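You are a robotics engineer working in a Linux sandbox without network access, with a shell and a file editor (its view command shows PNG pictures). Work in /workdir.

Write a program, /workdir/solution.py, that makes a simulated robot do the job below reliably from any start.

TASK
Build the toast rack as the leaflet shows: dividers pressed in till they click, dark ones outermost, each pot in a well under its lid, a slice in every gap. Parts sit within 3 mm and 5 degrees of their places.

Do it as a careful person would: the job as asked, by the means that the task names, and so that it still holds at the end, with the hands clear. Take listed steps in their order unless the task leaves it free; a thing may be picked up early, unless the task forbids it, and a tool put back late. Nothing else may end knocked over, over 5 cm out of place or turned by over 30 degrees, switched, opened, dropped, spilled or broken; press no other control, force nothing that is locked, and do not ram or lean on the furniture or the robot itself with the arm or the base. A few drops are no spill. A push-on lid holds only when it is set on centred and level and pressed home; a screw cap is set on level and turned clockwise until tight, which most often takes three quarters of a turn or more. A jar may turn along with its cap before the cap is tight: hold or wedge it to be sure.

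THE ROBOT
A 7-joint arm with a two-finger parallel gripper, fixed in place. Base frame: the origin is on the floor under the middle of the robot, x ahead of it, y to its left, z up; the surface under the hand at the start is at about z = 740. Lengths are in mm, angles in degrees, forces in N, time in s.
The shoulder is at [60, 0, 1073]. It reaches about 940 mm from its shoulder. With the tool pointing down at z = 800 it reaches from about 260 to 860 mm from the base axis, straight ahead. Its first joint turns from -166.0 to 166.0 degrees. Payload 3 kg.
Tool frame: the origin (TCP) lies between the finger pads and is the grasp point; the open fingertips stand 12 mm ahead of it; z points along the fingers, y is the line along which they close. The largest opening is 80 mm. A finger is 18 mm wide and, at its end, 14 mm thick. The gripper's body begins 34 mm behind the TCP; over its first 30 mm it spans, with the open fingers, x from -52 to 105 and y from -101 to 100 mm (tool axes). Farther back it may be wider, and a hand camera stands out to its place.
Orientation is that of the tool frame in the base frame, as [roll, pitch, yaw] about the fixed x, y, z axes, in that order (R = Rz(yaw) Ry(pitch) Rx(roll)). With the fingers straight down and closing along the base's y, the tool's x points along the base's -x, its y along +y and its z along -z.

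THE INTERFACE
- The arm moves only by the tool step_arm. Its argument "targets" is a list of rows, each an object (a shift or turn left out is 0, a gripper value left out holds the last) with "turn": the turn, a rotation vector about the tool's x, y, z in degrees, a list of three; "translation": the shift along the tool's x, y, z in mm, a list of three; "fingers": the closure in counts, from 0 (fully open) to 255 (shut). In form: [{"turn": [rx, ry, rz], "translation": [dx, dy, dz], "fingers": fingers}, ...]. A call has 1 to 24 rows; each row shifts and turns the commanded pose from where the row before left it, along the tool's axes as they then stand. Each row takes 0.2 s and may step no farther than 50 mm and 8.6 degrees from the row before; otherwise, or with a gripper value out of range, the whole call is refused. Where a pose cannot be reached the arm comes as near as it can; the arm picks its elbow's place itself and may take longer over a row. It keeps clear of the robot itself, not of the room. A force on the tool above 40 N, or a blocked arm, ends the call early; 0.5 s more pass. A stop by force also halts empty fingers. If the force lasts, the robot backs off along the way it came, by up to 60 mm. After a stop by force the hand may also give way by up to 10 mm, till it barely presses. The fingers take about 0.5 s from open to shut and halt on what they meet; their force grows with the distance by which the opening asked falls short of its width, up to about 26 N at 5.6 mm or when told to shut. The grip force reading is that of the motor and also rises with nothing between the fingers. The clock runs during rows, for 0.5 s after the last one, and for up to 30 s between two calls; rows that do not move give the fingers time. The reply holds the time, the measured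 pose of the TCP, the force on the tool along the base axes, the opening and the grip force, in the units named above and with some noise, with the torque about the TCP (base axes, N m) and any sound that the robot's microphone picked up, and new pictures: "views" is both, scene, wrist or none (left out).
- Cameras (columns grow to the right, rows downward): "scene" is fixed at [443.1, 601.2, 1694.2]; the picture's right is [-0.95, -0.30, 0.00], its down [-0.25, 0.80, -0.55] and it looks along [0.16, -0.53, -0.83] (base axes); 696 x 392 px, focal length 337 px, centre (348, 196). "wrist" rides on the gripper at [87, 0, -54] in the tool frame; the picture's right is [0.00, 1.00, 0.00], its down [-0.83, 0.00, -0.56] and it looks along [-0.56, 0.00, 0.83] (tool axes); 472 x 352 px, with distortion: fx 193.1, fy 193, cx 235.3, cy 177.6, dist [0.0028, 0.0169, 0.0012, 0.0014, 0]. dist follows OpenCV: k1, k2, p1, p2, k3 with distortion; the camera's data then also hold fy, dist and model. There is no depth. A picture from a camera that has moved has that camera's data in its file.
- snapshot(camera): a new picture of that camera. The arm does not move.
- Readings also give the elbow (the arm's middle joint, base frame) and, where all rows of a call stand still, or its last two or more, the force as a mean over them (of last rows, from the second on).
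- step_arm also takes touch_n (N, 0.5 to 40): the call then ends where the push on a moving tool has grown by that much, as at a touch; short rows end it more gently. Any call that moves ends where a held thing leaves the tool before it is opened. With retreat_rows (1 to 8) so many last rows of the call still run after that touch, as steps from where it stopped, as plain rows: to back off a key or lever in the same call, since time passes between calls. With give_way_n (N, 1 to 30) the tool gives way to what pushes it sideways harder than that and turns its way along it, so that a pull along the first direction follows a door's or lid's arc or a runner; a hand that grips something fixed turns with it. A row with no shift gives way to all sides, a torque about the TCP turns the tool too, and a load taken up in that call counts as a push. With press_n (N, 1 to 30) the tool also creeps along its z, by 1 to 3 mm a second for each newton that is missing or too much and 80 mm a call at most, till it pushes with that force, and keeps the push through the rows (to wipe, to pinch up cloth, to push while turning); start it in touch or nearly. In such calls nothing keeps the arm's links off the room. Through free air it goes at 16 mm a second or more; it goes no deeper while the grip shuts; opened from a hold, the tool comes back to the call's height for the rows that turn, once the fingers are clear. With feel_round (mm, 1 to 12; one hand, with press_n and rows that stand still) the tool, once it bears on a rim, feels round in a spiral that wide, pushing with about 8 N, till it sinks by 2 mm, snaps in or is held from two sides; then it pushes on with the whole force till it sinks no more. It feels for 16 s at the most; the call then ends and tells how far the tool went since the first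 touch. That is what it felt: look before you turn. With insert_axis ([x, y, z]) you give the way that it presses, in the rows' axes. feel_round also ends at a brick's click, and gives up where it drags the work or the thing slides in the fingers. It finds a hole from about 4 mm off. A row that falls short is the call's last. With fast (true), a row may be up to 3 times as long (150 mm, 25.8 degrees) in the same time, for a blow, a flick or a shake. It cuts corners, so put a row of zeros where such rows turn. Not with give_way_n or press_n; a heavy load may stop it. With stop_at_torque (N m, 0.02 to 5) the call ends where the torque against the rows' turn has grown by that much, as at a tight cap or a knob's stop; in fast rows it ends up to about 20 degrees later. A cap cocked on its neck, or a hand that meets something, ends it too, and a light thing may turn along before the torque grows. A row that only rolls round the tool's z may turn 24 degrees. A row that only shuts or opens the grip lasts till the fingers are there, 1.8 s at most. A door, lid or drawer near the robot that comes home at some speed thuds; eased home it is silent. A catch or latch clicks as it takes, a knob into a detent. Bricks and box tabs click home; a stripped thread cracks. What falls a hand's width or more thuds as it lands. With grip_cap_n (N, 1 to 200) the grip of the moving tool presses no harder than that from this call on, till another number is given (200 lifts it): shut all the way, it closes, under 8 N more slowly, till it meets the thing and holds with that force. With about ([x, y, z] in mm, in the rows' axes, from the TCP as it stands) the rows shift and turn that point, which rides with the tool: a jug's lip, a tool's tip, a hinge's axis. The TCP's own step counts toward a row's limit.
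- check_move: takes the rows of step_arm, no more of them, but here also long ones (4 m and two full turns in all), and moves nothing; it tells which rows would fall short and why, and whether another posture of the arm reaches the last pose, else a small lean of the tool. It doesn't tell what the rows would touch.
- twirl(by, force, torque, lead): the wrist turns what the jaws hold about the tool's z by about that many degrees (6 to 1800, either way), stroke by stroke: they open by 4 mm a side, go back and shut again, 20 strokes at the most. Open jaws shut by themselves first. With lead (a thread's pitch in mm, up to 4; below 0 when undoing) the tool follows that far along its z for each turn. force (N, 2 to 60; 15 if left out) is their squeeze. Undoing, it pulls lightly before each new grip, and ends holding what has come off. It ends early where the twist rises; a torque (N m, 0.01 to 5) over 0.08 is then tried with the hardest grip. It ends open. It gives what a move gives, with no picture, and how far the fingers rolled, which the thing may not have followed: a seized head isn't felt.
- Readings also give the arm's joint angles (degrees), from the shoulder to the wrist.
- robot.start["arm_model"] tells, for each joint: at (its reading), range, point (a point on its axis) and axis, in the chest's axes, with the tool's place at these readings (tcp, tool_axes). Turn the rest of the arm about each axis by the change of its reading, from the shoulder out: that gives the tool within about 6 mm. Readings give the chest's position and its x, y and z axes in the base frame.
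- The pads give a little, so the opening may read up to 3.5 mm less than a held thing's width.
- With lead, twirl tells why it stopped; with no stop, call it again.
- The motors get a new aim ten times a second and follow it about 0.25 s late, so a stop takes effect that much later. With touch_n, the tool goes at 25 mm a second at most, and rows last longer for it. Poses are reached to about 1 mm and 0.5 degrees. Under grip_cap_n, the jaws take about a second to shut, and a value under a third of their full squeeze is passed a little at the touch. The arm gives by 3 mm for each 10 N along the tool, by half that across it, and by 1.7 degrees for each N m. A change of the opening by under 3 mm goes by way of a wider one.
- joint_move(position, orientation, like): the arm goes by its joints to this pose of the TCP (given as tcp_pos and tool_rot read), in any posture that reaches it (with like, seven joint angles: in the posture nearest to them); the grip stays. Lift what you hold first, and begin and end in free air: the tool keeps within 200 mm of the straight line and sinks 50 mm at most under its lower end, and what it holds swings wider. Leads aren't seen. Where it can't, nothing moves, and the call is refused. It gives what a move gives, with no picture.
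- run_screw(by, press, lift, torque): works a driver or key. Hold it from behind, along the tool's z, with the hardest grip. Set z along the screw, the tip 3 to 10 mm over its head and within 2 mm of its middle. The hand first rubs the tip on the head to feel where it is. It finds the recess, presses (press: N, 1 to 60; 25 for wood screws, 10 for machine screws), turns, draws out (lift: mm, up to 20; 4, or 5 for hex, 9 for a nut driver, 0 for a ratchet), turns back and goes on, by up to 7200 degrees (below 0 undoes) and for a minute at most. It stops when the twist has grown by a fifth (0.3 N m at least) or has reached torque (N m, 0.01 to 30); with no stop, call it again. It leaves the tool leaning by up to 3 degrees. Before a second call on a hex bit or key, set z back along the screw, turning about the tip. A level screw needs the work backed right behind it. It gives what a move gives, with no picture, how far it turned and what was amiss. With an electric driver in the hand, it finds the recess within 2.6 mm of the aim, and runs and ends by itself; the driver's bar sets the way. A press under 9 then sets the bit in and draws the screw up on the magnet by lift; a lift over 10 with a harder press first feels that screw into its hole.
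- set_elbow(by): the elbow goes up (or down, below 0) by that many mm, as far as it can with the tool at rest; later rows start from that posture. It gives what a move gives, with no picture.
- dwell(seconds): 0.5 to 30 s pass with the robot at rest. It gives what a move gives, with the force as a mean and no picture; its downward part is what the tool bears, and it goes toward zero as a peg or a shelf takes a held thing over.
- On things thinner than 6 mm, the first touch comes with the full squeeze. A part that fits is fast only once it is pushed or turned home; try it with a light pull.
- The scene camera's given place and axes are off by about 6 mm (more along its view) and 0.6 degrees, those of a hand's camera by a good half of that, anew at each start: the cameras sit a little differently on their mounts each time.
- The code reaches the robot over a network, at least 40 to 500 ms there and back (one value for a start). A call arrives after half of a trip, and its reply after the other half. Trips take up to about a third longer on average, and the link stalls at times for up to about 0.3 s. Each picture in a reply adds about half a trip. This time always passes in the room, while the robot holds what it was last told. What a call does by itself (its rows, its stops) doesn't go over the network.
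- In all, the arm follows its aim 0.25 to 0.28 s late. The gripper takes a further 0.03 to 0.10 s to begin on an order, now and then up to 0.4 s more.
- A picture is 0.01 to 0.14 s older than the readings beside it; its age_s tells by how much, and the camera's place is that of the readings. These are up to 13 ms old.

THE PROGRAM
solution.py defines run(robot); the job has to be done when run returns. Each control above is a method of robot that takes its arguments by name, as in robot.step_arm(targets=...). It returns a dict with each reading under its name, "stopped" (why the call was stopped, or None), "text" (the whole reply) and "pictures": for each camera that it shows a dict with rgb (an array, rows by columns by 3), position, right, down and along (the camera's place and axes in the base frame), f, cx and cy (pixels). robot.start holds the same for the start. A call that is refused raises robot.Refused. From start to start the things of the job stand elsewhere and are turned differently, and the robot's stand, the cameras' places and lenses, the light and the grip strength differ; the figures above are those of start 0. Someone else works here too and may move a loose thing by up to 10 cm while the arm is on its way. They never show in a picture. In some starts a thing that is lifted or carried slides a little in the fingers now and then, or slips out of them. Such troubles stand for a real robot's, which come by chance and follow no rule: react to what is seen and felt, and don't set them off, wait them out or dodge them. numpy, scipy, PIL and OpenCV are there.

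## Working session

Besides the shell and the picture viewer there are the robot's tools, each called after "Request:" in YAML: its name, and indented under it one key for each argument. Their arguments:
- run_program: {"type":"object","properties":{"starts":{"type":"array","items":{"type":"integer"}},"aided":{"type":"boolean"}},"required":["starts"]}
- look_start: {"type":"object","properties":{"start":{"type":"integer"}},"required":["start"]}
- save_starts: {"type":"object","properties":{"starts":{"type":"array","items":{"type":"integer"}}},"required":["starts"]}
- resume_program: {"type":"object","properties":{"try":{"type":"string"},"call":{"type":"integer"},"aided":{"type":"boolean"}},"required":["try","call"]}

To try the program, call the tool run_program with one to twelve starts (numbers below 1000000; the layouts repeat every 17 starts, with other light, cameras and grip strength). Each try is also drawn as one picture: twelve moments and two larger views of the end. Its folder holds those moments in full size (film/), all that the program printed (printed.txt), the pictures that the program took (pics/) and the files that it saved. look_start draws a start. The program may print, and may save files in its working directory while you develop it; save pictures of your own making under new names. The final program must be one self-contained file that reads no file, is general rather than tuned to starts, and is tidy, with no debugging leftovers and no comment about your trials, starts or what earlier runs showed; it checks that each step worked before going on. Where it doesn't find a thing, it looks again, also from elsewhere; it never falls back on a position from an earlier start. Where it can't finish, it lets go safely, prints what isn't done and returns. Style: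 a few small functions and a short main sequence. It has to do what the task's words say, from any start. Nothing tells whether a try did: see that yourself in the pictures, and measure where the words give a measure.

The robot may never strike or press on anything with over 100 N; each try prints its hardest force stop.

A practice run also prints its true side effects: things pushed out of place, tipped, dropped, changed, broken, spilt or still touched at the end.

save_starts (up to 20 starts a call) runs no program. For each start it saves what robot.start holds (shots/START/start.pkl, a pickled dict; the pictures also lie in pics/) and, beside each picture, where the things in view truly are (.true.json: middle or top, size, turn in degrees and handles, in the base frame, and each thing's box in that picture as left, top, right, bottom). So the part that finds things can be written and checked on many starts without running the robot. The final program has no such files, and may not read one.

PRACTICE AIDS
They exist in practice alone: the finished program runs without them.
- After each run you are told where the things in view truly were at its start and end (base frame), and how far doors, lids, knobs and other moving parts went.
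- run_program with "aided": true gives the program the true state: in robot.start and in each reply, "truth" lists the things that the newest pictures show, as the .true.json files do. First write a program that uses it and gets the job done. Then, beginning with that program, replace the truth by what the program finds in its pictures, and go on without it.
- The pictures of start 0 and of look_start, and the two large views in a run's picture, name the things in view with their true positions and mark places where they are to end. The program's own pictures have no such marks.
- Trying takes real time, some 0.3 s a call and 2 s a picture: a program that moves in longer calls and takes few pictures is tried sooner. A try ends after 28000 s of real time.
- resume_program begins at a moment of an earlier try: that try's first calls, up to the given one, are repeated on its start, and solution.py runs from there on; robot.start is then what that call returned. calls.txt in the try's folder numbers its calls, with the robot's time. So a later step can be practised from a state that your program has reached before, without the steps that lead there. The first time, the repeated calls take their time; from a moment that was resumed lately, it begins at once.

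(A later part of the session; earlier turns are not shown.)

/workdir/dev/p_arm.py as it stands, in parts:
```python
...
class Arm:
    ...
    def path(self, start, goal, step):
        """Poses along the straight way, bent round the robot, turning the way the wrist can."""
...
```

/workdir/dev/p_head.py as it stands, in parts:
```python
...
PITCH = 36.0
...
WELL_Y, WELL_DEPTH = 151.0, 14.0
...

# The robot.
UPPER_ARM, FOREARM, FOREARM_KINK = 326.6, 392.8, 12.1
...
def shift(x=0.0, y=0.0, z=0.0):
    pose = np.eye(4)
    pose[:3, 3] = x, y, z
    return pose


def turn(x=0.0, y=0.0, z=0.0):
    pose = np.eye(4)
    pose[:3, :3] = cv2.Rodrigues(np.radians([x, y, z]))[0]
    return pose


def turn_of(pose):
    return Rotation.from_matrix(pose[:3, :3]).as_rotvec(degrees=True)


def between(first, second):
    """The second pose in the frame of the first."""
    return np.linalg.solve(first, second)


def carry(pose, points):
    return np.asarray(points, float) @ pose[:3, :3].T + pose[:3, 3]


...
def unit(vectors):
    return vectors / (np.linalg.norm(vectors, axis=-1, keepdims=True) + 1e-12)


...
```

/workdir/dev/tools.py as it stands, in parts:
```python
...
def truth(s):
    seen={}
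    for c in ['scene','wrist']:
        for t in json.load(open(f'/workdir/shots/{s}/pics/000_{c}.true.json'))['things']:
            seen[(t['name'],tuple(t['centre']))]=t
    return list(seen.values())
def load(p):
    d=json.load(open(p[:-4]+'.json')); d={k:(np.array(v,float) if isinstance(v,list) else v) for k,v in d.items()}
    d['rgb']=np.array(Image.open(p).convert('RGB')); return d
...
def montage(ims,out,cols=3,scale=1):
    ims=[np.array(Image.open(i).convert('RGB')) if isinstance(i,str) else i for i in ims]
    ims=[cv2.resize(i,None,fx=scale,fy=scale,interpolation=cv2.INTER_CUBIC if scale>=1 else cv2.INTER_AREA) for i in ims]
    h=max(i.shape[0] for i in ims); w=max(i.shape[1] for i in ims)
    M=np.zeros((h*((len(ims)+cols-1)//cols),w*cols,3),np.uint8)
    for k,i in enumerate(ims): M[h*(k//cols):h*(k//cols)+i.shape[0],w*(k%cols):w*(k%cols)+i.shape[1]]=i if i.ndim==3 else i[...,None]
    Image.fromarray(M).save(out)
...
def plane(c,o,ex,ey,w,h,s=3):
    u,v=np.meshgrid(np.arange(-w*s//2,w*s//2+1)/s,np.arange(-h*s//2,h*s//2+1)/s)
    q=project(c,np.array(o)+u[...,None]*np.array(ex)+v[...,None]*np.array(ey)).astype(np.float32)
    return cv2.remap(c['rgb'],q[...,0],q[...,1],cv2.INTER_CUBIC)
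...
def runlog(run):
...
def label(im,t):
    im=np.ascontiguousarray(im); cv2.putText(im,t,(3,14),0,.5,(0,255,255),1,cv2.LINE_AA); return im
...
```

View /workdir/pics/b.png

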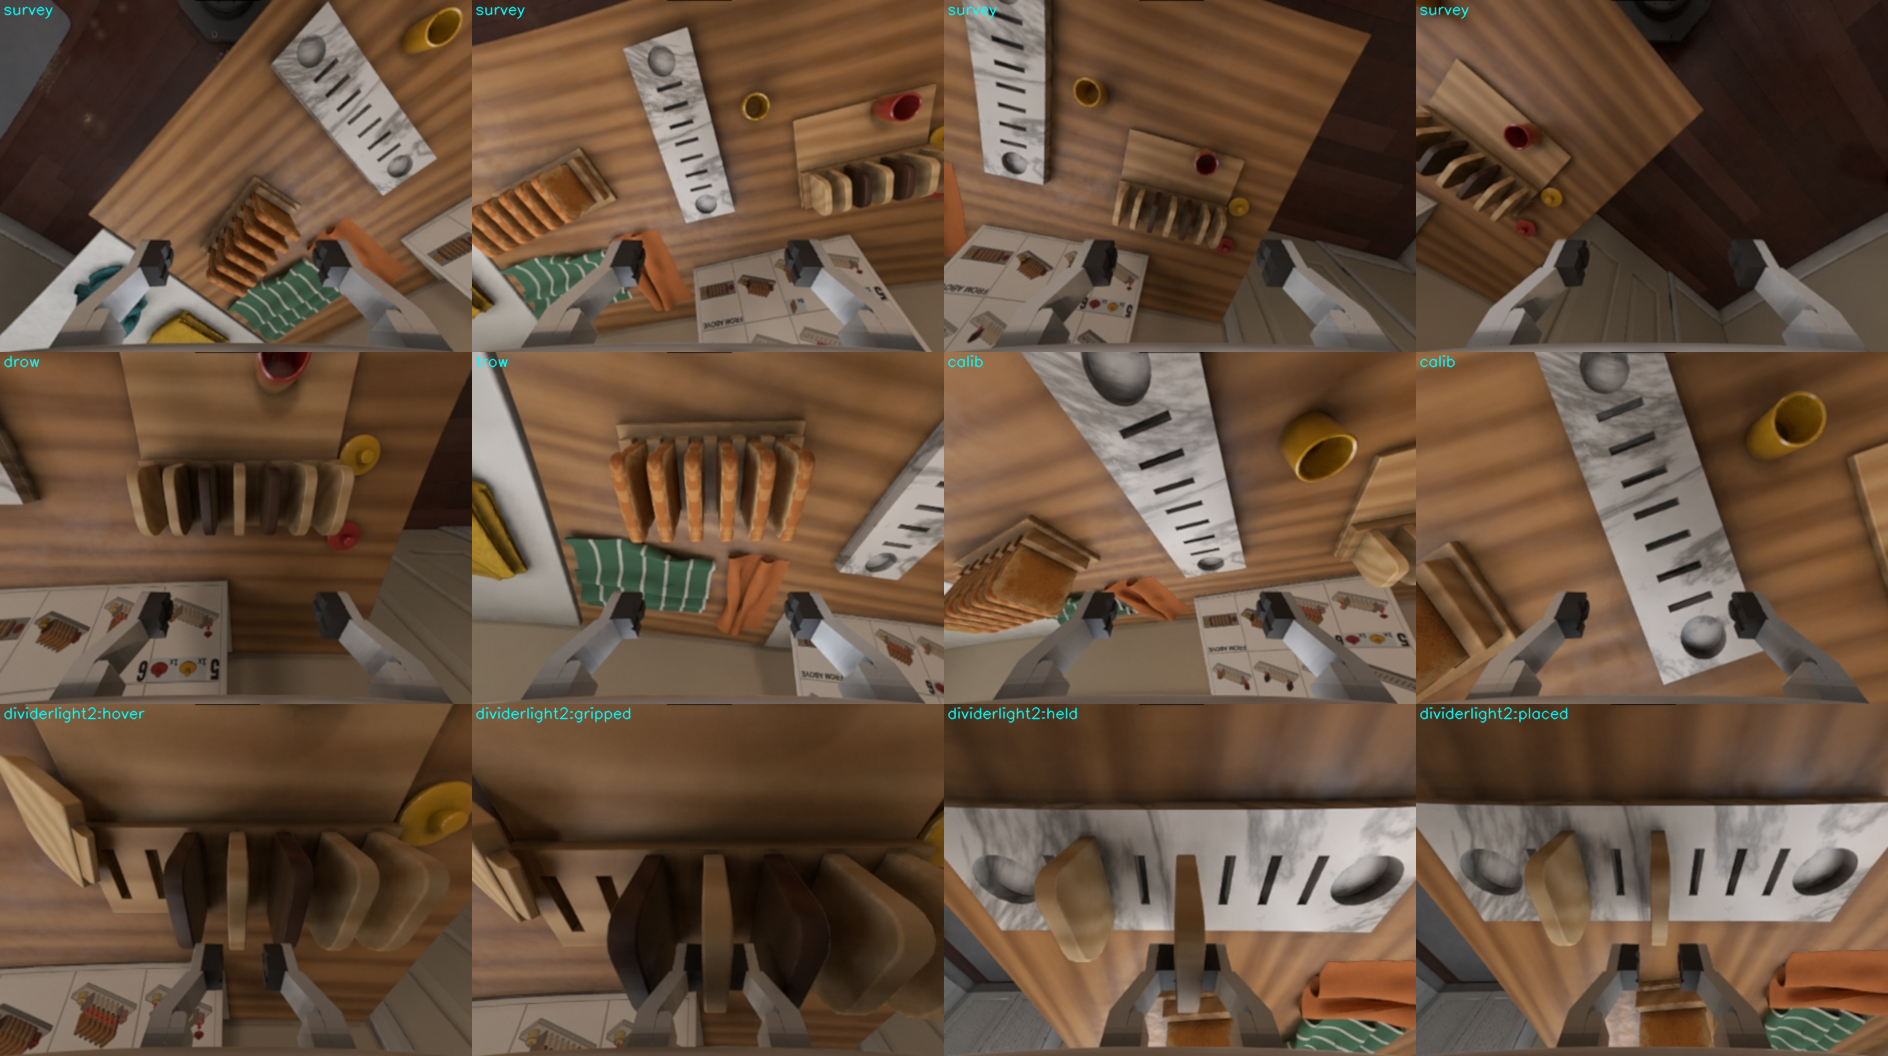

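```bash
cd /workdir/dev; cat > p_shape.py <<'E'


# ---------------------------------------------------------------- shapes

@dataclass
class Shape:
    """Convex solids as (corners, planes), and samples of their edges.

    An edge sample holds a point, the tangent and the normals of the two faces that meet there.
    """
    edges: np.ndarray
    solids: list

    @property
    def points(self):
        return self.edges[:, 0, :3]

    def at(self, pose):
        back = np.linalg.inv(pose)
        return Shape(self.edges @ pose.T, [(carry(pose, c), planes @ back) for c, planes in self.solids])


def union(*shapes):
    return Shape(np.concatenate([s.edges for s in shapes]), [solid for s in shapes for solid in s.solids])


def edge_samples(start, end, first_normal, second_normal):
    count = max(1, round(np.linalg.norm(end - start) / 5))
    return [[(*(start + (end - start) * (i + 0.5) / count), 1), (*unit(end - start), 0),
             (*first_normal, 0), (*second_normal, 0)] for i in range(count)]


def prism(outline, bottom, top):
    """The outline is convex and runs anticlockwise."""
    low, high = (np.insert(np.array(outline, float), 2, z, axis=1) for z in (bottom, top))
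    sides = unit(np.cross(low - np.roll(low, 1, axis=0), UP))
    edges, planes = [], [(*UP, -top), (*-UP, bottom)]
    for i, side in enumerate(sides):
        edges += edge_samples(low[i - 1], low[i], side, -UP) + edge_samples(high[i - 1], high[i], side, UP)
        edges += edge_samples(low[i - 1], high[i - 1], sides[i - 1], side)
        planes.append((*side, -side @ low[i]))
    return Shape(np.array(edges), [(np.vstack([low, high]), np.array(planes))])


def mouth(outline, z):
    """The rim of a hole in a level face."""
    rim = np.insert(np.array(outline, float), 2, z, axis=1)
    return Shape(np.array([e for i in range(len(rim)) for e in edge_samples(rim[i - 1], rim[i], UP, UP)]), [])


def oblong(width, length, x=0.0, y=0.0):
    return [(x + i * width / 2, y + j * length / 2) for i, j in ((-1, -1), (1, -1), (1, 1), (-1, 1))]


def arc(radius, x=0.0, y=0.0, angles=range(0, 360, 12)):
    return [(x + radius * np.cos(a), y + radius * np.sin(a)) for a in np.radians(angles)]


def plate(right_half, thickness):
    outline = right_half + [(-x, z) for x, z in right_half[::-1]]
    return prism(outline, -thickness / 2, thickness / 2).at(turn(x=90))


def places(count):
    return PITCH * (np.arange(count) - (count - 1) / 2)


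def lattice(*axes):
    return np.stack(np.meshgrid(*axes), -1).reshape(-1, len(axes))
E
cat > p_view.py <<'E'


# ---------------------------------------------------------------- pictures

class View:
    """An undistorted picture of the hand camera, with the fingers masked out."""

    def __init__(self, picture, tool, opening, mount):
        self.lens = np.array([[picture["f"], 0, picture["cx"]], [0, picture["fy"], picture["cy"]], [0, 0, 1]])
        self.pose = np.eye(4)
        self.pose[:3] = np.transpose([picture[key] for key in ("right", "down", "along", "position")])
        self.pose = self.pose @ mount
        rgb = np.float32(picture["rgb"])
        maps = cv2.initUndistortRectifyMap(self.lens, np.array(picture["dist"], float), None, self.lens,
                                           rgb.shape[1::-1], cv2.CV_32FC1)
        self.rgb = np.maximum(cv2.remap(rgb, *maps, cv2.INTER_CUBIC, borderMode=cv2.BORDER_REPLICATE), 0)
        self.clear = cv2.remap(np.pad(np.ones_like(rgb[6:-20, 4:-4, 0]), ((6, 20), (4, 4))), *maps, cv2.INTER_NEAREST)
        for side in (-1, 1):
            finger = lattice([-13, 13], side * (opening / 2 + np.array([-3, 22])), [15, -34])
            cv2.fillConvexPoly(self.clear, cv2.convexHull(np.int32(self.pixels(carry(tool, finger)))), 0)

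    @property
    def eye(self):
        return self.pose[:3, 3]

    def pixels(self, points):
        rays = (points - self.eye) @ (self.pose[:3, :3] @ self.lens.T)
        return rays[..., :2] / np.maximum(rays[..., 2:], 1e-3)

    def across(self, points, tangents):
        """Unit normals of edges in the picture."""
        step = unit(self.pixels(points + tangents) - self.pixels(points))
        return step[..., ::-1] * [-1, 1]


def sample(image, pixels):
    flat = np.float32(pixels).reshape(-1, 1, 2)
    values = [cv2.remap(image, flat[i:i + 30000], None, cv2.INTER_LINEAR) for i in range(0, len(flat), 30000)]
    return np.concatenate(values or [[]]).reshape(pixels.shape[:-1] + image.shape[2:])


def hidden(points, eye, solids):
    """Which points lie behind a solid."""
    result = np.zeros(len(points), bool)
    for _, planes in solids:
        near, far = (p @ planes[:, :3].T + planes[:, 3] + 0.4 for p in (eye, points))
        crossing = near / (near - far + 1e-9)
        result |= np.where(near > far, crossing, 0).max(1) < np.where(near <= far, crossing, 1).min(1).clip(max=1)
    return result


def facing(edges, eye):
    """Which edge samples show from the eye, and which of them lie on an outline."""
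    first, second = ((edges[..., i, :3] * (eye - edges[..., 0, :3])).sum(-1) > 0 for i in (2, 3))
    fold = (edges[..., 2, :] * edges[..., 3, :]).sum(-1)
    return (first != second) | (first & ((fold < 0.7) | (fold > 0.9999))), first != second


def visible_edges(shape, view, solids):
    edges = shape.edges[facing(shape.edges, view.eye)[0]]
    edges = edges[sample(view.clear, view.pixels(edges[:, 0, :3])) > 0.99]
    return edges[~hidden(edges[:, 0, :3], view.eye, shape.solids + solids)]


def match_edges(edges, view, reach):
    """Finds the picture's edge near each sample.

    A row holds the point, the pixels gained per mm that it moves, the pixels missing and a weight.
    """
    points = edges[:, 0, :3]
    pixels, across = view.pixels(points), view.across(points, edges[:, 1, :3])
    steps = np.arange(-reach - 2, reach + 2.1, 0.5)
    probes = pixels[:, None] + steps[:, None] * across[:, None]
    profile = sample(view.rgb, probes)
    slope = ndimage.gaussian_filter1d(profile, 1.2, axis=1, order=1, mode="nearest")
    strength = np.linalg.norm(slope / (profile.mean(1, keepdims=True) + 15), axis=2) * sample(view.clear, probes)
    left, middle, right = strength[:, 2:-4], strength[:, 3:-3], strength[:, 4:-2]
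    merit = (middle > np.maximum(left, right)) * middle / (middle + 0.06) * np.exp(-(steps[3:-3] / reach) ** 2)
    best = np.arange(len(points)), merit.argmax(1)
    miss = (steps[3:-3] + 0.25 * (right - left) / np.maximum(2 * middle - left - right, 1e-6))[best]
    gain = np.transpose([((view.pixels(points + axis) - pixels) * across).sum(1) for axis in np.eye(3)])
    return np.column_stack([points, gain, miss, merit[best]])[merit[best] > 0]


def levers(matches, frame):
    """Pixels gained per mm and per degree that the points move about the frame's axes."""
    points, gain = matches[:, :3], matches[:, 3:6]
    return np.hstack([gain @ frame[:3, :3], np.radians(np.cross(points - frame[:3, 3], gain) @ frame[:3, :3])])


def robust_step(gains, matches, slack, so_far, tolerance):
    """Least squares that discounts outliers and keeps the whole correction within about its slack."""
    gains, miss, merit = gains * slack, matches[:, 6], matches[:, 7]
    step = np.zeros(len(slack))
    for scale in (3 * tolerance, 1.5 * tolerance, tolerance, tolerance):
        weighted = gains.T * merit / (1 + ((miss - gains @ step) / scale) ** 2) ** 2
        step = np.linalg.solve(weighted @ gains + np.eye(len(slack)), weighted @ miss - so_far / np.maximum(slack, 1e-9))
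    return step * slack


def motion(step):
    return shift(*step[:3]) @ turn(*step[3:])


def fit(shape, pose, views, solids, slack, reaches=(8, 5, 3, 2, 2)):
    """Moves the shape, along and about its own axes, onto the edges in the pictures."""
    so_far = np.zeros(6)
    for reach in reaches:
        placed = shape.at(pose)
        matches = np.vstack([match_edges(visible_edges(placed, v, solids), v, reach) for v in views])
        step = robust_step(levers(matches, pose), matches, np.array(slack), so_far, reach / 2)
        pose, so_far = pose @ motion(step), so_far + step
    return pose


def calibrate(shape, pose, views, solids):
    """Finds how the camera sits on its mount from several views of one thing, and corrects the views."""
    mount, so_far, slack = np.eye(4), np.zeros(12), np.array([*FLAT, 3, 3, 3, 0.5, 0.5, 0.5])
    for reach in (8, 6, 4, 3, 2, 2, 2):
        found = [match_edges(visible_edges(shape.at(pose), v, solids), v, reach) for v in views]
        gains = np.vstack([np.hstack([levers(m, pose), -levers(m, v.pose)]) for m, v in zip(found, views)])
        step = robust_step(gains, np.vstack(found), slack, so_far, reach / 2)
        pose, mount, so_far = pose @ motion(step[:6]), mount @ motion(step[6:]), so_far + step
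        for view in views:
            view.pose = view.pose @ motion(step[6:])
    return pose, mount
E
python3 - <<'E'
import re
s=open('p_head.py').read()
s=s.replace("# The robot.","UP = np.array([0.0, 0.0, 1.0])\nFLAT = (20, 20, 0, 0, 0, 10)\n\n# The robot.")
open('p_head.py','w').write(s)
E
cat > lib.py <<'E'
import tools, pickle, glob, time, os
from tools import runlog, load, montage, label
for f in ('p_head','p_shape','p_kit','p_view','p_search'):
    if os.path.exists(f'/workdir/dev/{f}.py'): exec(compile(open(f'/workdir/dev/{f}.py').read(),f+'.py','exec'))
def mk(l,mount=np.eye(4)): return View(load(l['file']),l['tool'],l['opening'],mount)
def tr(L,name):
    for l in L:
        c=[t for t in l['truth'] if t['name']==name]
        if c: return c
def draw(v,shapes,solids=[],s=2,crop=None):
    im=cv2.resize(np.uint8((v.rgb*(0.6+0.4*v.clear[...,None])*1.2).clip(0,255)),None,fx=s,fy=s,interpolation=cv2.INTER_CUBIC)
    for sh,c in zip(shapes,[(0,255,255),(255,0,255),(0,255,0),(255,255,0),(80,80,255)]*9):
        for p in v.pixels(visible_edges(sh,v,solids)[:,0,:3]): cv2.circle(im,tuple(np.int32(((p+.5)*s-.5)*16)),12,c,-1,cv2.LINE_AA,4)
    if crop:
        c=(v.pixels(shapes[0].points.mean(0))+.5)*s; im=cv2.getRectSubPix(im,(crop,crop),(float(round(c[0])),float(round(c[1]))))
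    return im
RUNS=sorted(glob.glob('/workdir/runs/007_*')+glob.glob('/workdir/runs/009_*')+glob.glob('/workdir/runs/010_*'))
E
cat > p_kit.py <<'E'
BASE = union(prism(oblong(120, 374), -26, 0), *(mouth(oblong(50, 8, y=y), 0) for y in places(7)),
             *(mouth(arc(25.3, y=y), 0) for y in (-WELL_Y, WELL_Y)))
E
cat > t1.py <<'E'
from lib import *
M={}
for r in RUNS:
    L=runlog(r); S=[l for l in L if l['tag'] in('survey','calib') and l['cam']=='wrist']
    b=tr(S,'marble base')[0]; P=shift(*b['centre'][:2],766)@turn(z=b['yaw']+90)
    V=[mk(l) for l in S]; t=time.time()
    Q,m=calibrate(BASE,P,V,[]); t=time.time()-t
    res=np.vstack([match_edges(visible_edges(BASE.at(Q),v,[]),v,2) for v in V])
    sv=[between(Q,fit(BASE,Q,[v],[],FLAT,(2,2)))[:2,3] for v in V[5:]]
    print(r[14:],between(P,Q)[:2,3].round(1),turn_of(between(P,Q))[2].round(2),'mount',m[:3,3].round(1),turn_of(m).round(2),'res',np.median(abs(res[:,6])).round(2),'single',np.abs(sv).max(0).round(2),round(t,1))
    M[r]=Q,m
pickle.dump(M,open('mounts.pkl','wb'))
E
python3 t1.py
```

```text
007_start1 [ 0.3 -0.9] -0.01 mount [3.5 3.1 2.6] [-0.16  0.12  0.4 ] res 0.21 single [0.09 0.21] 0.1
007_start10 [0.4 0.1] -0.48 mount [-0.6  2.4  1.2] [ 0.17  0.14 -0.09] res 0.15 single [0.19 0.16] 0.1
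007_start11 [ 1.2 -0.6] 0.09 mount [-2.1  1.7 -3.1] [-0.04  0.08  0.1 ] res 0.17 single [0.02 0.09] 0.1
007_start12 [0.3 1.2] 0.12 mount [0.9 1.  4.5] [ 0.15 -0.17 -0.21] res 0.16 single [0.14 0.25] 0.1
007_start16 [-0.3  0.8] -0.42 mount [ 0.9 -1.8  4. ] [ 0.29  0.09 -0.07] res 0.15 single [0.18 0.14] 0.1
007_start2 [-1.3 -0.5] 0.19 mount [-1.8  0.2 -1.3] [-0.16 -0.05  0.01] res 0.16 single [0.18 0.18] 0.1
007_start3 [-0.3  1.2] -0.27 mount [ 3.4  1.3 -2.3] [-0.04 -0.03 -0.12] res 0.16 single [0.1  0.23] 0.1
007_start4 [-0.1  0.5] -0.04 mount [-3.2 -3.2 -6.3] [ 0.16 -0.24  0.16] res 0.16 single [0.22 0.09] 0.1
007_start5 [-0.3 -0.5] 0.33 mount [ 0.7  0.  -3.8] [-0.22  0.11 -0.05] res 0.21 single [0.26 0.2 ] 0.1
007_start6 [0.9 0.7] 0.09 mount [ 1.8  3.1 -3.8] [0.09 0.04 0.38] res 0.16 single [0.14 0.28] 0.1
007_start7 [ 0.4 -0.8] -0.28 mount [-1.1 -0.2 10.2] [-0.13  0.32 -0.13] res 0.16 single [0.39 0.17] 0.1
007_start9 [ 1.  -0.5] -0.22 mount [2.  3.9 4.5] [-0.12 -0.09  0.16] res 0.18 single [0.14 0.14] 0.1
009_start2 [-1.2 -0.4] 0.21 mount [-2.   0.6 -1.3] [-0.12 -0.   -0.01] res 0.16 single [0.17 0.27] 0.1
010_start10 [0.5 0.1] -0.5 mount [-0.5  2.2  1.2] [ 0.12  0.1  -0.09] res 0.15 single [0.1  0.17] 0.1
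010_start11 [ 1.2 -0.7] 0.12 mount [-2.3  1.6 -3.2] [-0.07  0.1   0.08] res 0.17 single [0.26 0.2 ] 0.1
010_start13 [-0.6 -0.3] 0.07 mount [-1.1  0.   9.9] [-0.25  0.02  0.3 ] res 0.18 single [0.21 0.18] 0.1
010_start14 [-0.2 -0.2] 0.16 mount [ 1.7 -2.1 -0.6] [ 0.05 -0.53  0.05] res 0.14 single [0.13 0.12] 0.1
010_start15 [-0.5 -0.8] 0.05 mount [-2.8  3.4  2.5] [-0.17 -0.02 -0.23] res 0.17 single [0.12 0.19] 0.1
010_start16 [-0.2  0.7] -0.4 mount [ 1.  -1.6  4. ] [ 0.33  0.09 -0.07] res 0.14 single [0.1  0.11] 0.1
010_start17 [-0.9 -0.1] 0.32 mount [-0.4 -1.1 -2.9] [ 0.04  0.46 -0.25] res 0.17 single [0.33 0.05] 0.1
010_start4 [-0.   0.4] -0.08 mount [-3.2 -3.4 -6.2] [ 0.14 -0.26  0.2 ] res 0.17 single [0.27 0.18] 0.1
010_start5 [-0.3 -0.6] 0.32 mount [ 0.7  0.1 -3.6] [-0.2   0.11 -0.05] res 0.19 single [0.22 0.27] 0.1
010_start6 [0.9 0.7] 0.11 mount [ 1.4  3.2 -3.8] [0.08 0.11 0.37] res 0.15 single [0.36 0.13] 0.1
010_start8 [0.4 0.9] 0.03 mount [-1.3  2.7 -0.7] [-0.24  0.05 -0.01] res 0.15 single [0.24 0.18] 0.1
```

```bash
cd /workdir/dev; cat > p_kit.py <<'E'


BASE = union(prism(oblong(120, 374), -26, 0), *(mouth(oblong(50, 8, y=y), 0) for y in places(7)),
             *(mouth(arc(25.3, y=y), 0) for y in (-WELL_Y, WELL_Y)))
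COMB = union(prism(oblong(210, 264, x=-55), -24, -14), prism(oblong(100, 264), -14, 0))
BREAD_BOARD = union(prism(oblong(130, 260), -12, 0))
DIVIDER_SHAPE = union(plate([(42, 0)] + arc(20, 22, 42, range(0, 91, 15)), 12), prism(oblong(50, 8), -12, 0))
SLICE_SHAPE = plate([(52.5, 0)] + arc(25, 27.5, 80, range(0, 91, 15)), 16)
POT_SHAPE = union(prism(arc(24), 0, 48), mouth(arc(21), 48))
LID_SHAPE = union(prism(arc(20), 0, 7), prism(arc(25), 7, 12), prism(arc(7.5, angles=range(0, 360, 30)), 12, 28))
E
cat > t2.py <<'E'
from lib import *
M=pickle.load(open('mounts.pkl','rb'))
seen={}
for r in RUNS:
    for l in pickle.load(open(r+'/log.pkl','rb')):
        for t in l['truth']: seen.setdefault(t['name'],{}).setdefault(str(t.get('size')),t)
for k,v in seen.items(): print(k,list(v)[:3])
r='/workdir/runs/010_start17'; L=runlog(r); Q,m=M[r]
print(tr(L,'toast rack leaflet'))
ims=[]
e=tr(L,'end divider')[0]; drow=shift(715,320,764)
ts=tr([l for l in L if l['tag']=='trow'][1:],'toast slice'); print([t['centre'] for t in ts], tr(L,'ribbed bread board'))
trow=shift(*np.mean([t['centre'] for t in ts],0)[:2],752)@turn(z=ts[0]['yaw'])
D=union(*[DIVIDER_SHAPE.at(shift(y=y)) for y in places(7)]); T=union(*[SLICE_SHAPE.at(shift(y=y)) for y in places(6)])
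V=[mk(l,m) for l in L if l['tag']=='drow']; drow=fit(D,drow,V,[],FLAT); print(drow[:3,3])
ims.append(draw(V[0],[union(D,COMB).at(drow)],s=3,crop=900))
V=[mk(l,m) for l in L if l['tag']=='trow']; trow=fit(T,trow,V,[],FLAT); print(trow[:3,3])
ims.append(draw(V[0],[union(T,BREAD_BOARD).at(trow)],s=3,crop=900))
montage(ims,'../pics/b.png',2)
E
python3 t2.py
```

```text
marble base ['[374.0, 120.0, 26.0]']
jam pot ['[48.0, 48.0, 48.0]']
jam pot lid ['[50.0, 50.0, 28.0]']
honey pot ['[48.0, 48.0, 48.0]']
honey pot lid ['[50.0, 50.0, 28.0]']
toast slice ['[105.0, 105.0, 16.0]']
end divider ['[12.0, 84.0, 74.0]']
rack divider ['[12.0, 84.0, 74.0]']
ribbed bread board ['[250.0, 140.0, 36.0]']
orange napkin ['None']
divider board ['[260.0, 210.0, 24.0]']
toast rack leaflet ['[420.0, 193.0, 265.0]']
striped towel ['None']
teal t-shirt ['None']
serving leaflet ['[420.0, 193.0, 265.0]']
folded yellow t-shirt ['[189.0, 229.0, 21.0]']
None
[[625.0, -288.0, 804.0], [616.0, -322.0, 804.0], [607.0, -357.0, 804.0], [598.0, -392.0, 804.0], [589.0, -427.0, 804.0], [580.0, -462.0, 804.0]] None
[714.1245645  319.55033823 764.        ]
[ 603.55873398 -375.1265697   752.        ]
```

View /workdir/pics/b.png

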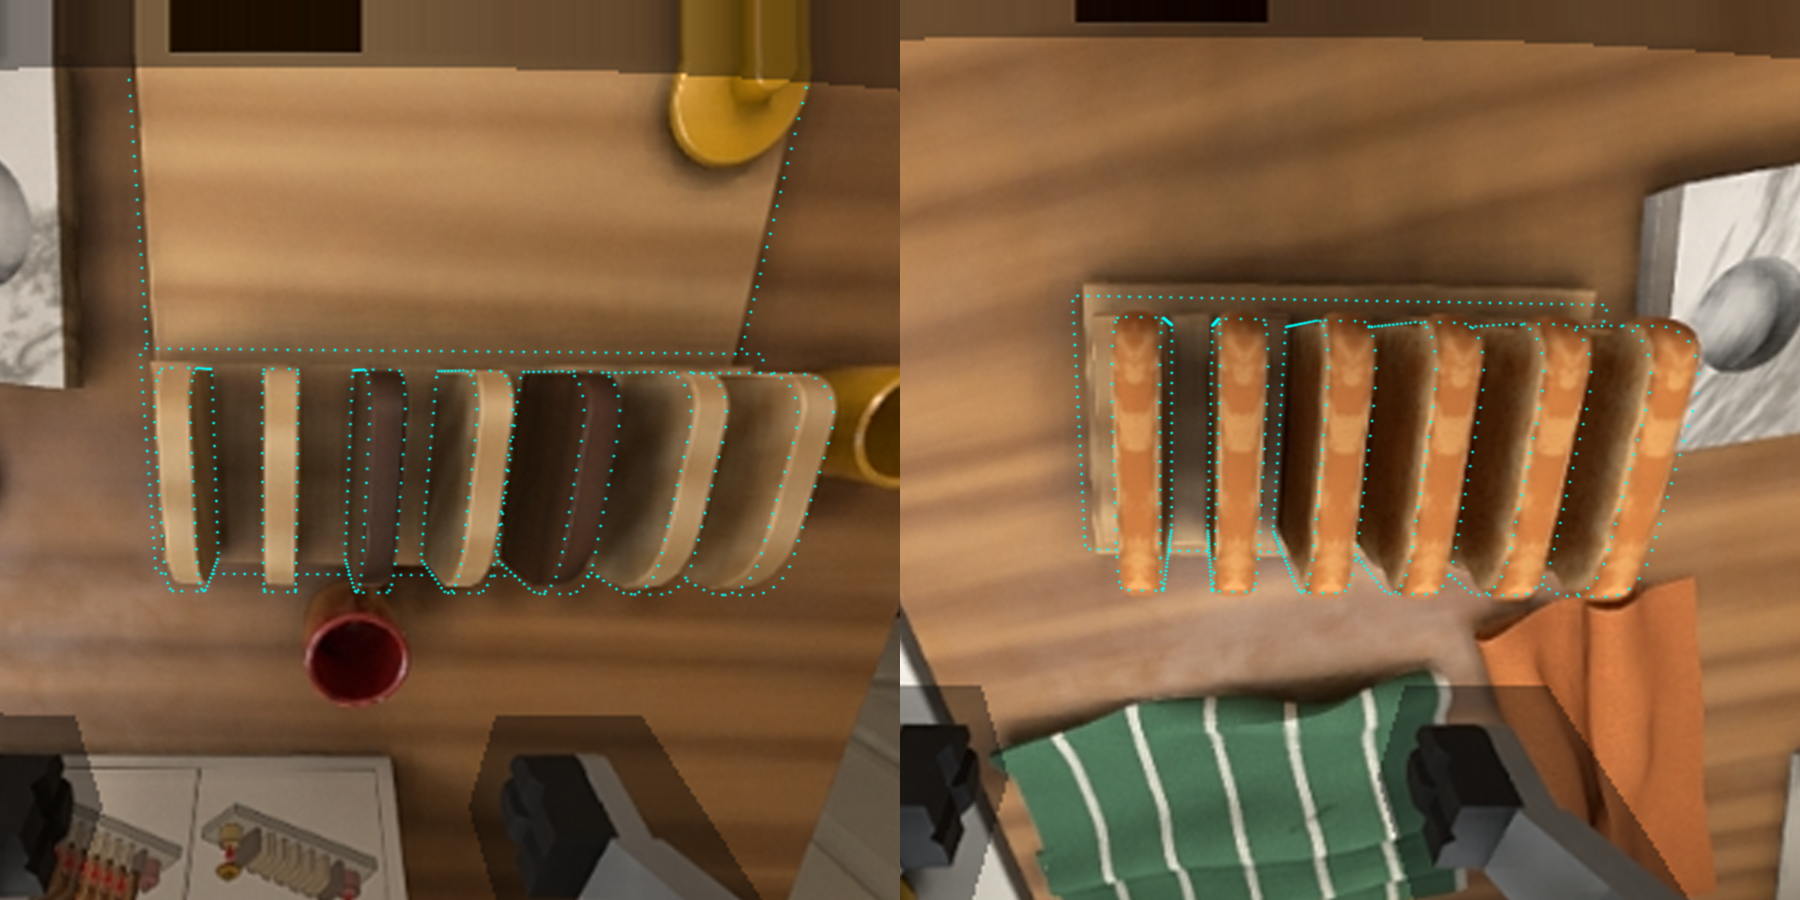

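```bash
cd /workdir/dev; cat >> lib.py <<'E'
def ortho(v,P,u,w,rng,s=4,gain=1.3):
    a,b=np.meshgrid(np.arange(rng[0],rng[1],1/s),np.arange(rng[3],rng[2],-1/s))
    im=np.uint8((sample(v.rgb,v.pixels(P[:3,3]+a[...,None]*P[:3,u]+b[...,None]*P[:3,w]))*gain).clip(0,255))
    for x in range(-400,400,10):
        for y in range(-400,400,10): cv2.circle(im,(int((x-rng[0])*s),int((rng[3]-y)*s)),2 if x%50==0 and y%50==0 else 1,(0,255,255) if x and y else (255,0,255),-1)
    return im
M=pickle.load(open('/workdir/dev/mounts.pkl','rb'))
def rows(L):
    e=[t for t in tr([l for l in L if l['tag']=='drow'][1:],'rack divider')]; 
    T=[t for l in L if l['tag'] in('trow',) for t in l['truth'] if t['name']=='toast slice']; c=np.unique([t['centre'] for t in T],axis=0)
    d=tools.truth(int(L[0]['file'].split('start')[1].split('/')[0])%17); e=[t for t in d if t['name']=='end divider']; e=max(e,key=lambda t:t['centre'][1])
    return shift(*e['centre'][:2],764)@turn(z=e['yaw']+90)@shift(y=-36), shift(*c.mean(0)[:2],752)@turn(z=T[0]['yaw'])
E
cat > t2.py <<'E'
from lib import *
def best(L,P,side,c,tags):
    o=[]
    for l in L:
        if l['cam']!='wrist' or not tags(l['tag']): continue
        v=mk(l,m); e=carry(np.linalg.inv(P),v.eye)-[0,0,c]
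        cov=sample(v.clear,v.pixels(carry(P,lattice([-50,0,50],[0],[c,2*c])))).mean()
        o.append((cov**4*side*e[1]/np.linalg.norm(e)**2,l['tag'],v))
    o=max(o,key=lambda x:x[0]); print(o[:2]); return o[2]
ims=[]
r='/workdir/runs/010_start17'; L=runlog(r); Q,m=M[r]; drow,trow=rows(L)
P=Q@shift(y=-72+6); ims.append(ortho(best(L,P,1,31,lambda t:t=='dividerlight1:held'),P,0,2,(-60,60,-10,115)))
P=Q@shift(y=108+6); ims.append(ortho(best(L,P,1,31,lambda t:t[:3] in('pot','lid')),P,0,2,(-60,60,-10,115)))
P=trow@shift(y=90+8); ims.append(ortho(best(L,P,1,52,lambda t:t[:3]!='sli' and t!='final'),P,0,2,(-60,60,-10,115)))
l=[l for l in L if l['tag']=='slice5:hover'][0]; ims.append(draw(mk(l,m),[BREAD_BOARD.at(trow)],s=1))
for tag in('lidjam0:look','lidjam0:hover','pothoney0:look','pothoney0:hover'):
    l=[l for l in L if l['tag']==tag][0]; sh,n,h=(LID_SHAPE,'jam pot lid',14) if 'lid' in tag else (POT_SHAPE,'honey pot',24)
    P=shift(*tr([l],n)[0]['centre'])@shift(z=-h); v=mk(l,m); P=fit(sh,P,[v],[],(5,5,0,0,0,0),(3,2))
    ims.append(draw(v,[sh.at(P)],s=6 if 'look' in tag else 4,crop=480))
montage(ims,'../pics/b.png',4)
E
python3 t2.py
```

```text
(np.float64(0.00026381007930668894), 'dividerlight1:held')
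(np.float64(0.0025226710681599744), 'potjam0:placed')
(np.float64(0.00121460457079417), 'survey')
```

View /workdir/pics/b.png

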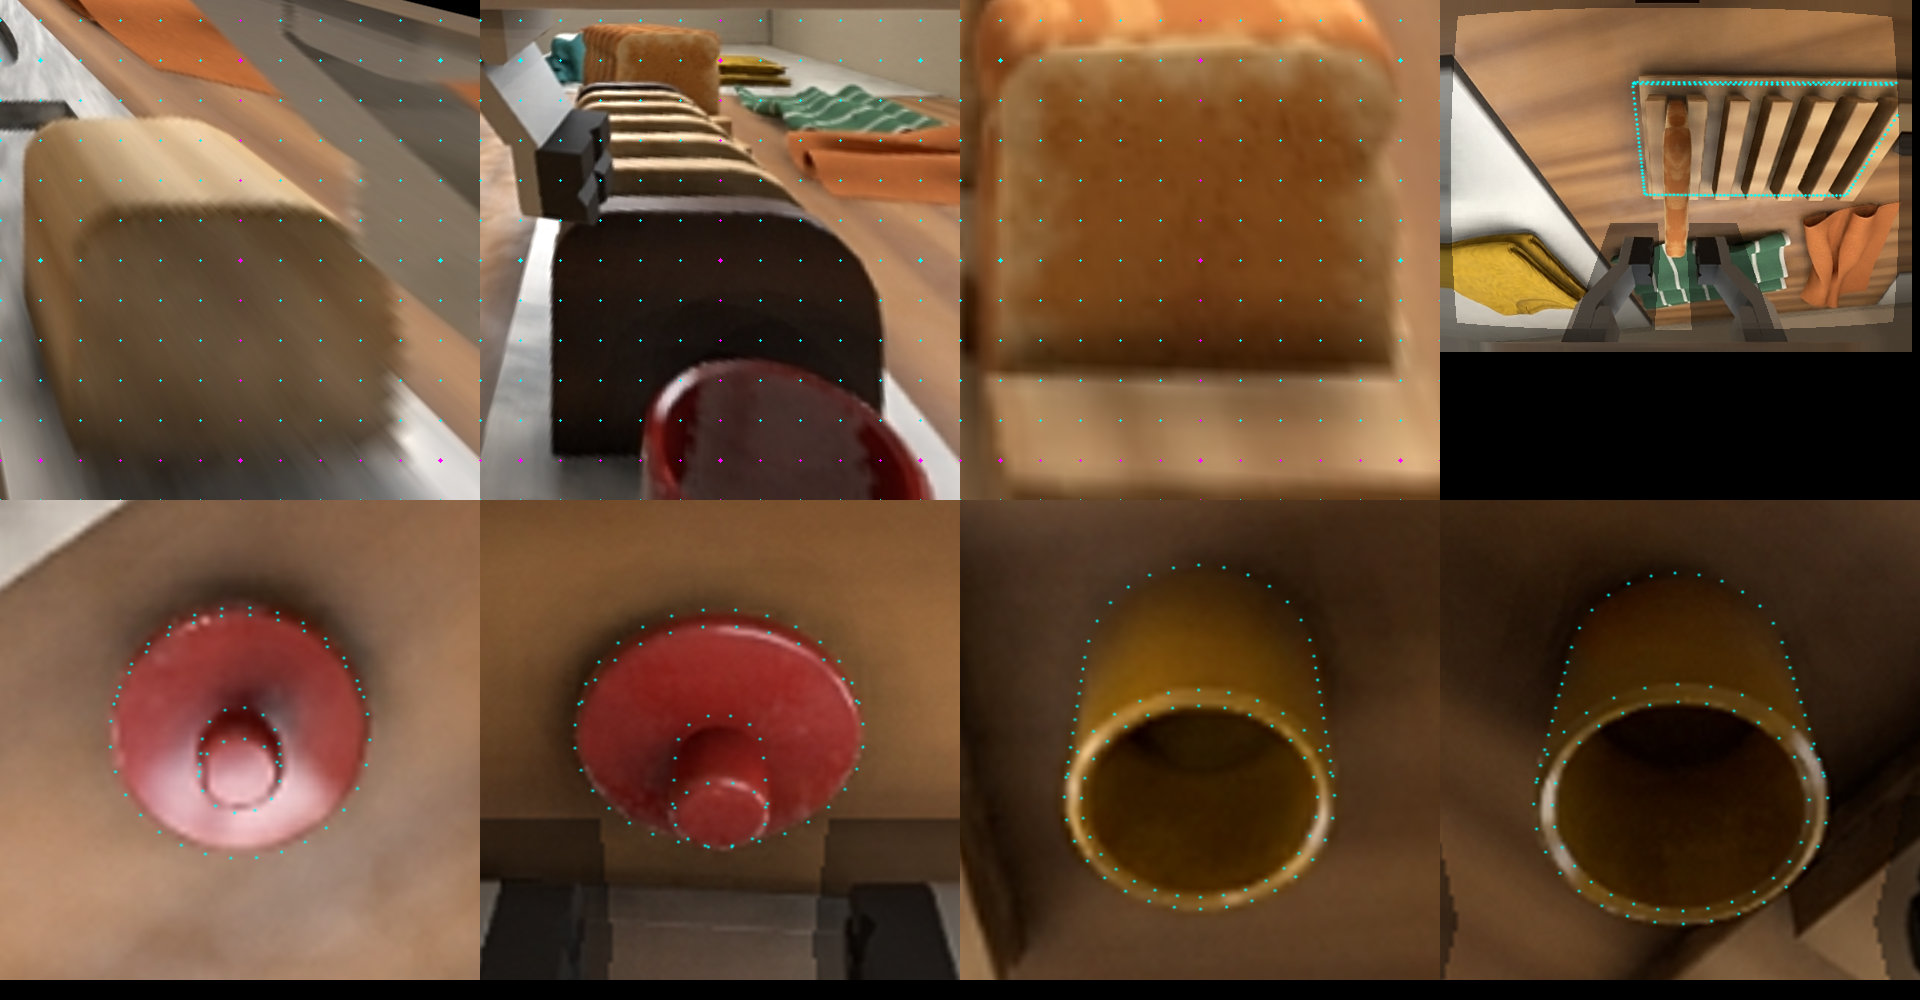

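```bash
cd /workdir/dev; cat > t2.py <<'E'
from lib import *
c=[]
for r in RUNS[12:]:
    L=runlog(r); Q,m=M[r]
    for l in L:
        if l['tag'][:3] in('pot','lid'):
          for sd in(-1,1):
            P=Q@shift(y=sd*114); e=carry(np.linalg.inv(P),l['position'])-[0,0,31]
            if sd*e[1]>60 and np.linalg.norm(e)<260: c.append((sd*e[1]/np.linalg.norm(e)**2,e,l,m,P))
c.sort(key=lambda x:-x[0]); ims=[]
for _,e,l,m,P in c:
    v=mk(l,m)
    if sample(v.clear,v.pixels(carry(P,lattice([-50,0,50],[0],[31,62])))).mean()>.9 and len(ims)<7: ims.append(label(ortho(v,P,0,2,(-55,55,-5,80),gain=2.2),str(e.round())))
fs=sorted(glob.glob('/workdir/runs/003_start0/pics/*wrist.png'))
ims.append(load(fs[19])['rgb'])
montage(ims,'../pics/b.png',4)
E
python3 t2.py
```

```text
(no output)
```

View /workdir/pics/b.png

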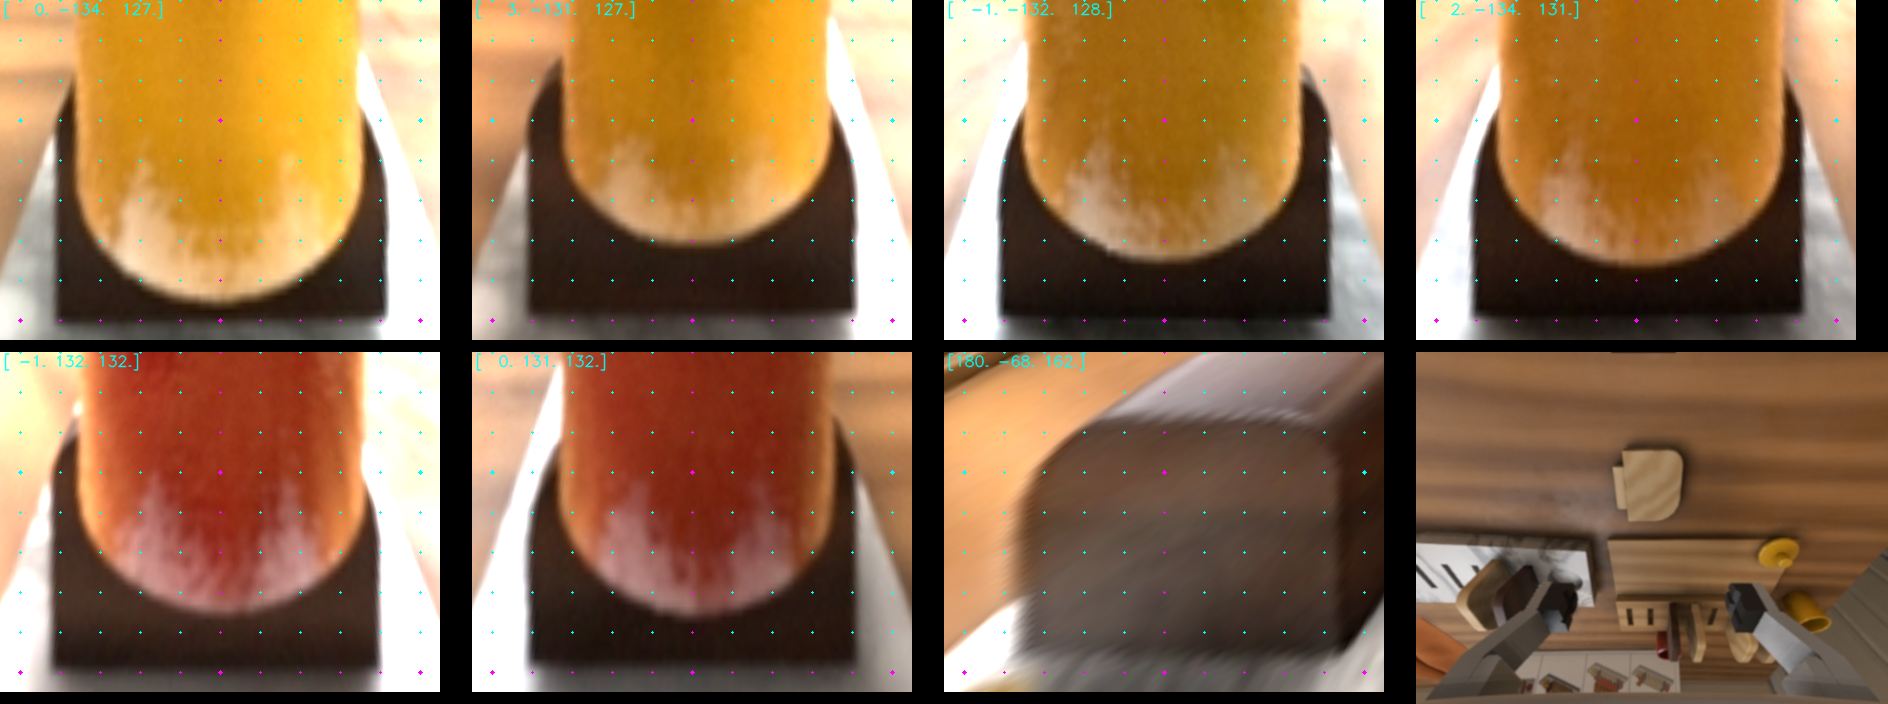

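```bash
cd /workdir; ls pics; ls runs/002_start0/pics | grep png | tr '\n' ' '; cd dev; cat > t2.py <<'E'
from lib import *
for f in sorted(glob.glob('/workdir/runs/00[1-3]_start0/pics/*wrist.png')):
    c=load(f)
    if c['position'][0]>800: print(f,c['position'].round(),c['along'].round(2))
E
python3 t2.py
```

```text
a.png
b.png
c.png
m0.png
m1.png
m2.png
000_scene.png 000_wrist.png 001_wrist.png 002_wrist.png 003_wrist.png 006_wrist.png 007_wrist.png 010_wrist.png 011_wrist.png 012_wrist.png 014_wrist.png 016_wrist.png 018_wrist.png 020_wrist.png 022_wrist.png 023_scene.png 023_wrist.png 
```

```bash
cd /workdir/dev; cat > t2.py <<'E'
from lib import *
o=[]
C=np.array([979,100,873.]); up=np.array([np.sin(np.radians(35)),0,np.cos(np.radians(35))])
for f in sorted(glob.glob('/workdir/runs/00[1-3]_start0/pics/*wrist.png')):
    c=load(f); o.append((np.linalg.norm(c['position']-C)-300*unit(C-c['position'])@c['along'],f))
o.sort(); print(o[:6])
ims=[np.uint8((tools.plane(load(f),C,[0,-1,0],-up,440,330,2)*1.25).clip(0,255)) for _,f in o[:4]]
montage(ims,'../pics/b.png',2)
E
python3 t2.py
```

```text
[(np.float64(-33.1384333096656), '/workdir/runs/002_start0/pics/002_wrist.png'), (np.float64(-31.107882777878473), '/workdir/runs/002_start0/pics/003_wrist.png'), (np.float64(3.9333852673514116), '/workdir/runs/002_start0/pics/001_wrist.png'), (np.float64(161.56828477242144), '/workdir/runs/003_start0/pics/076_wrist.png'), (np.float64(178.94861030720367), '/workdir/runs/003_start0/pics/008_wrist.png'), (np.float64(181.94229613573407), '/workdir/runs/002_start0/pics/012_wrist.png')]
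```

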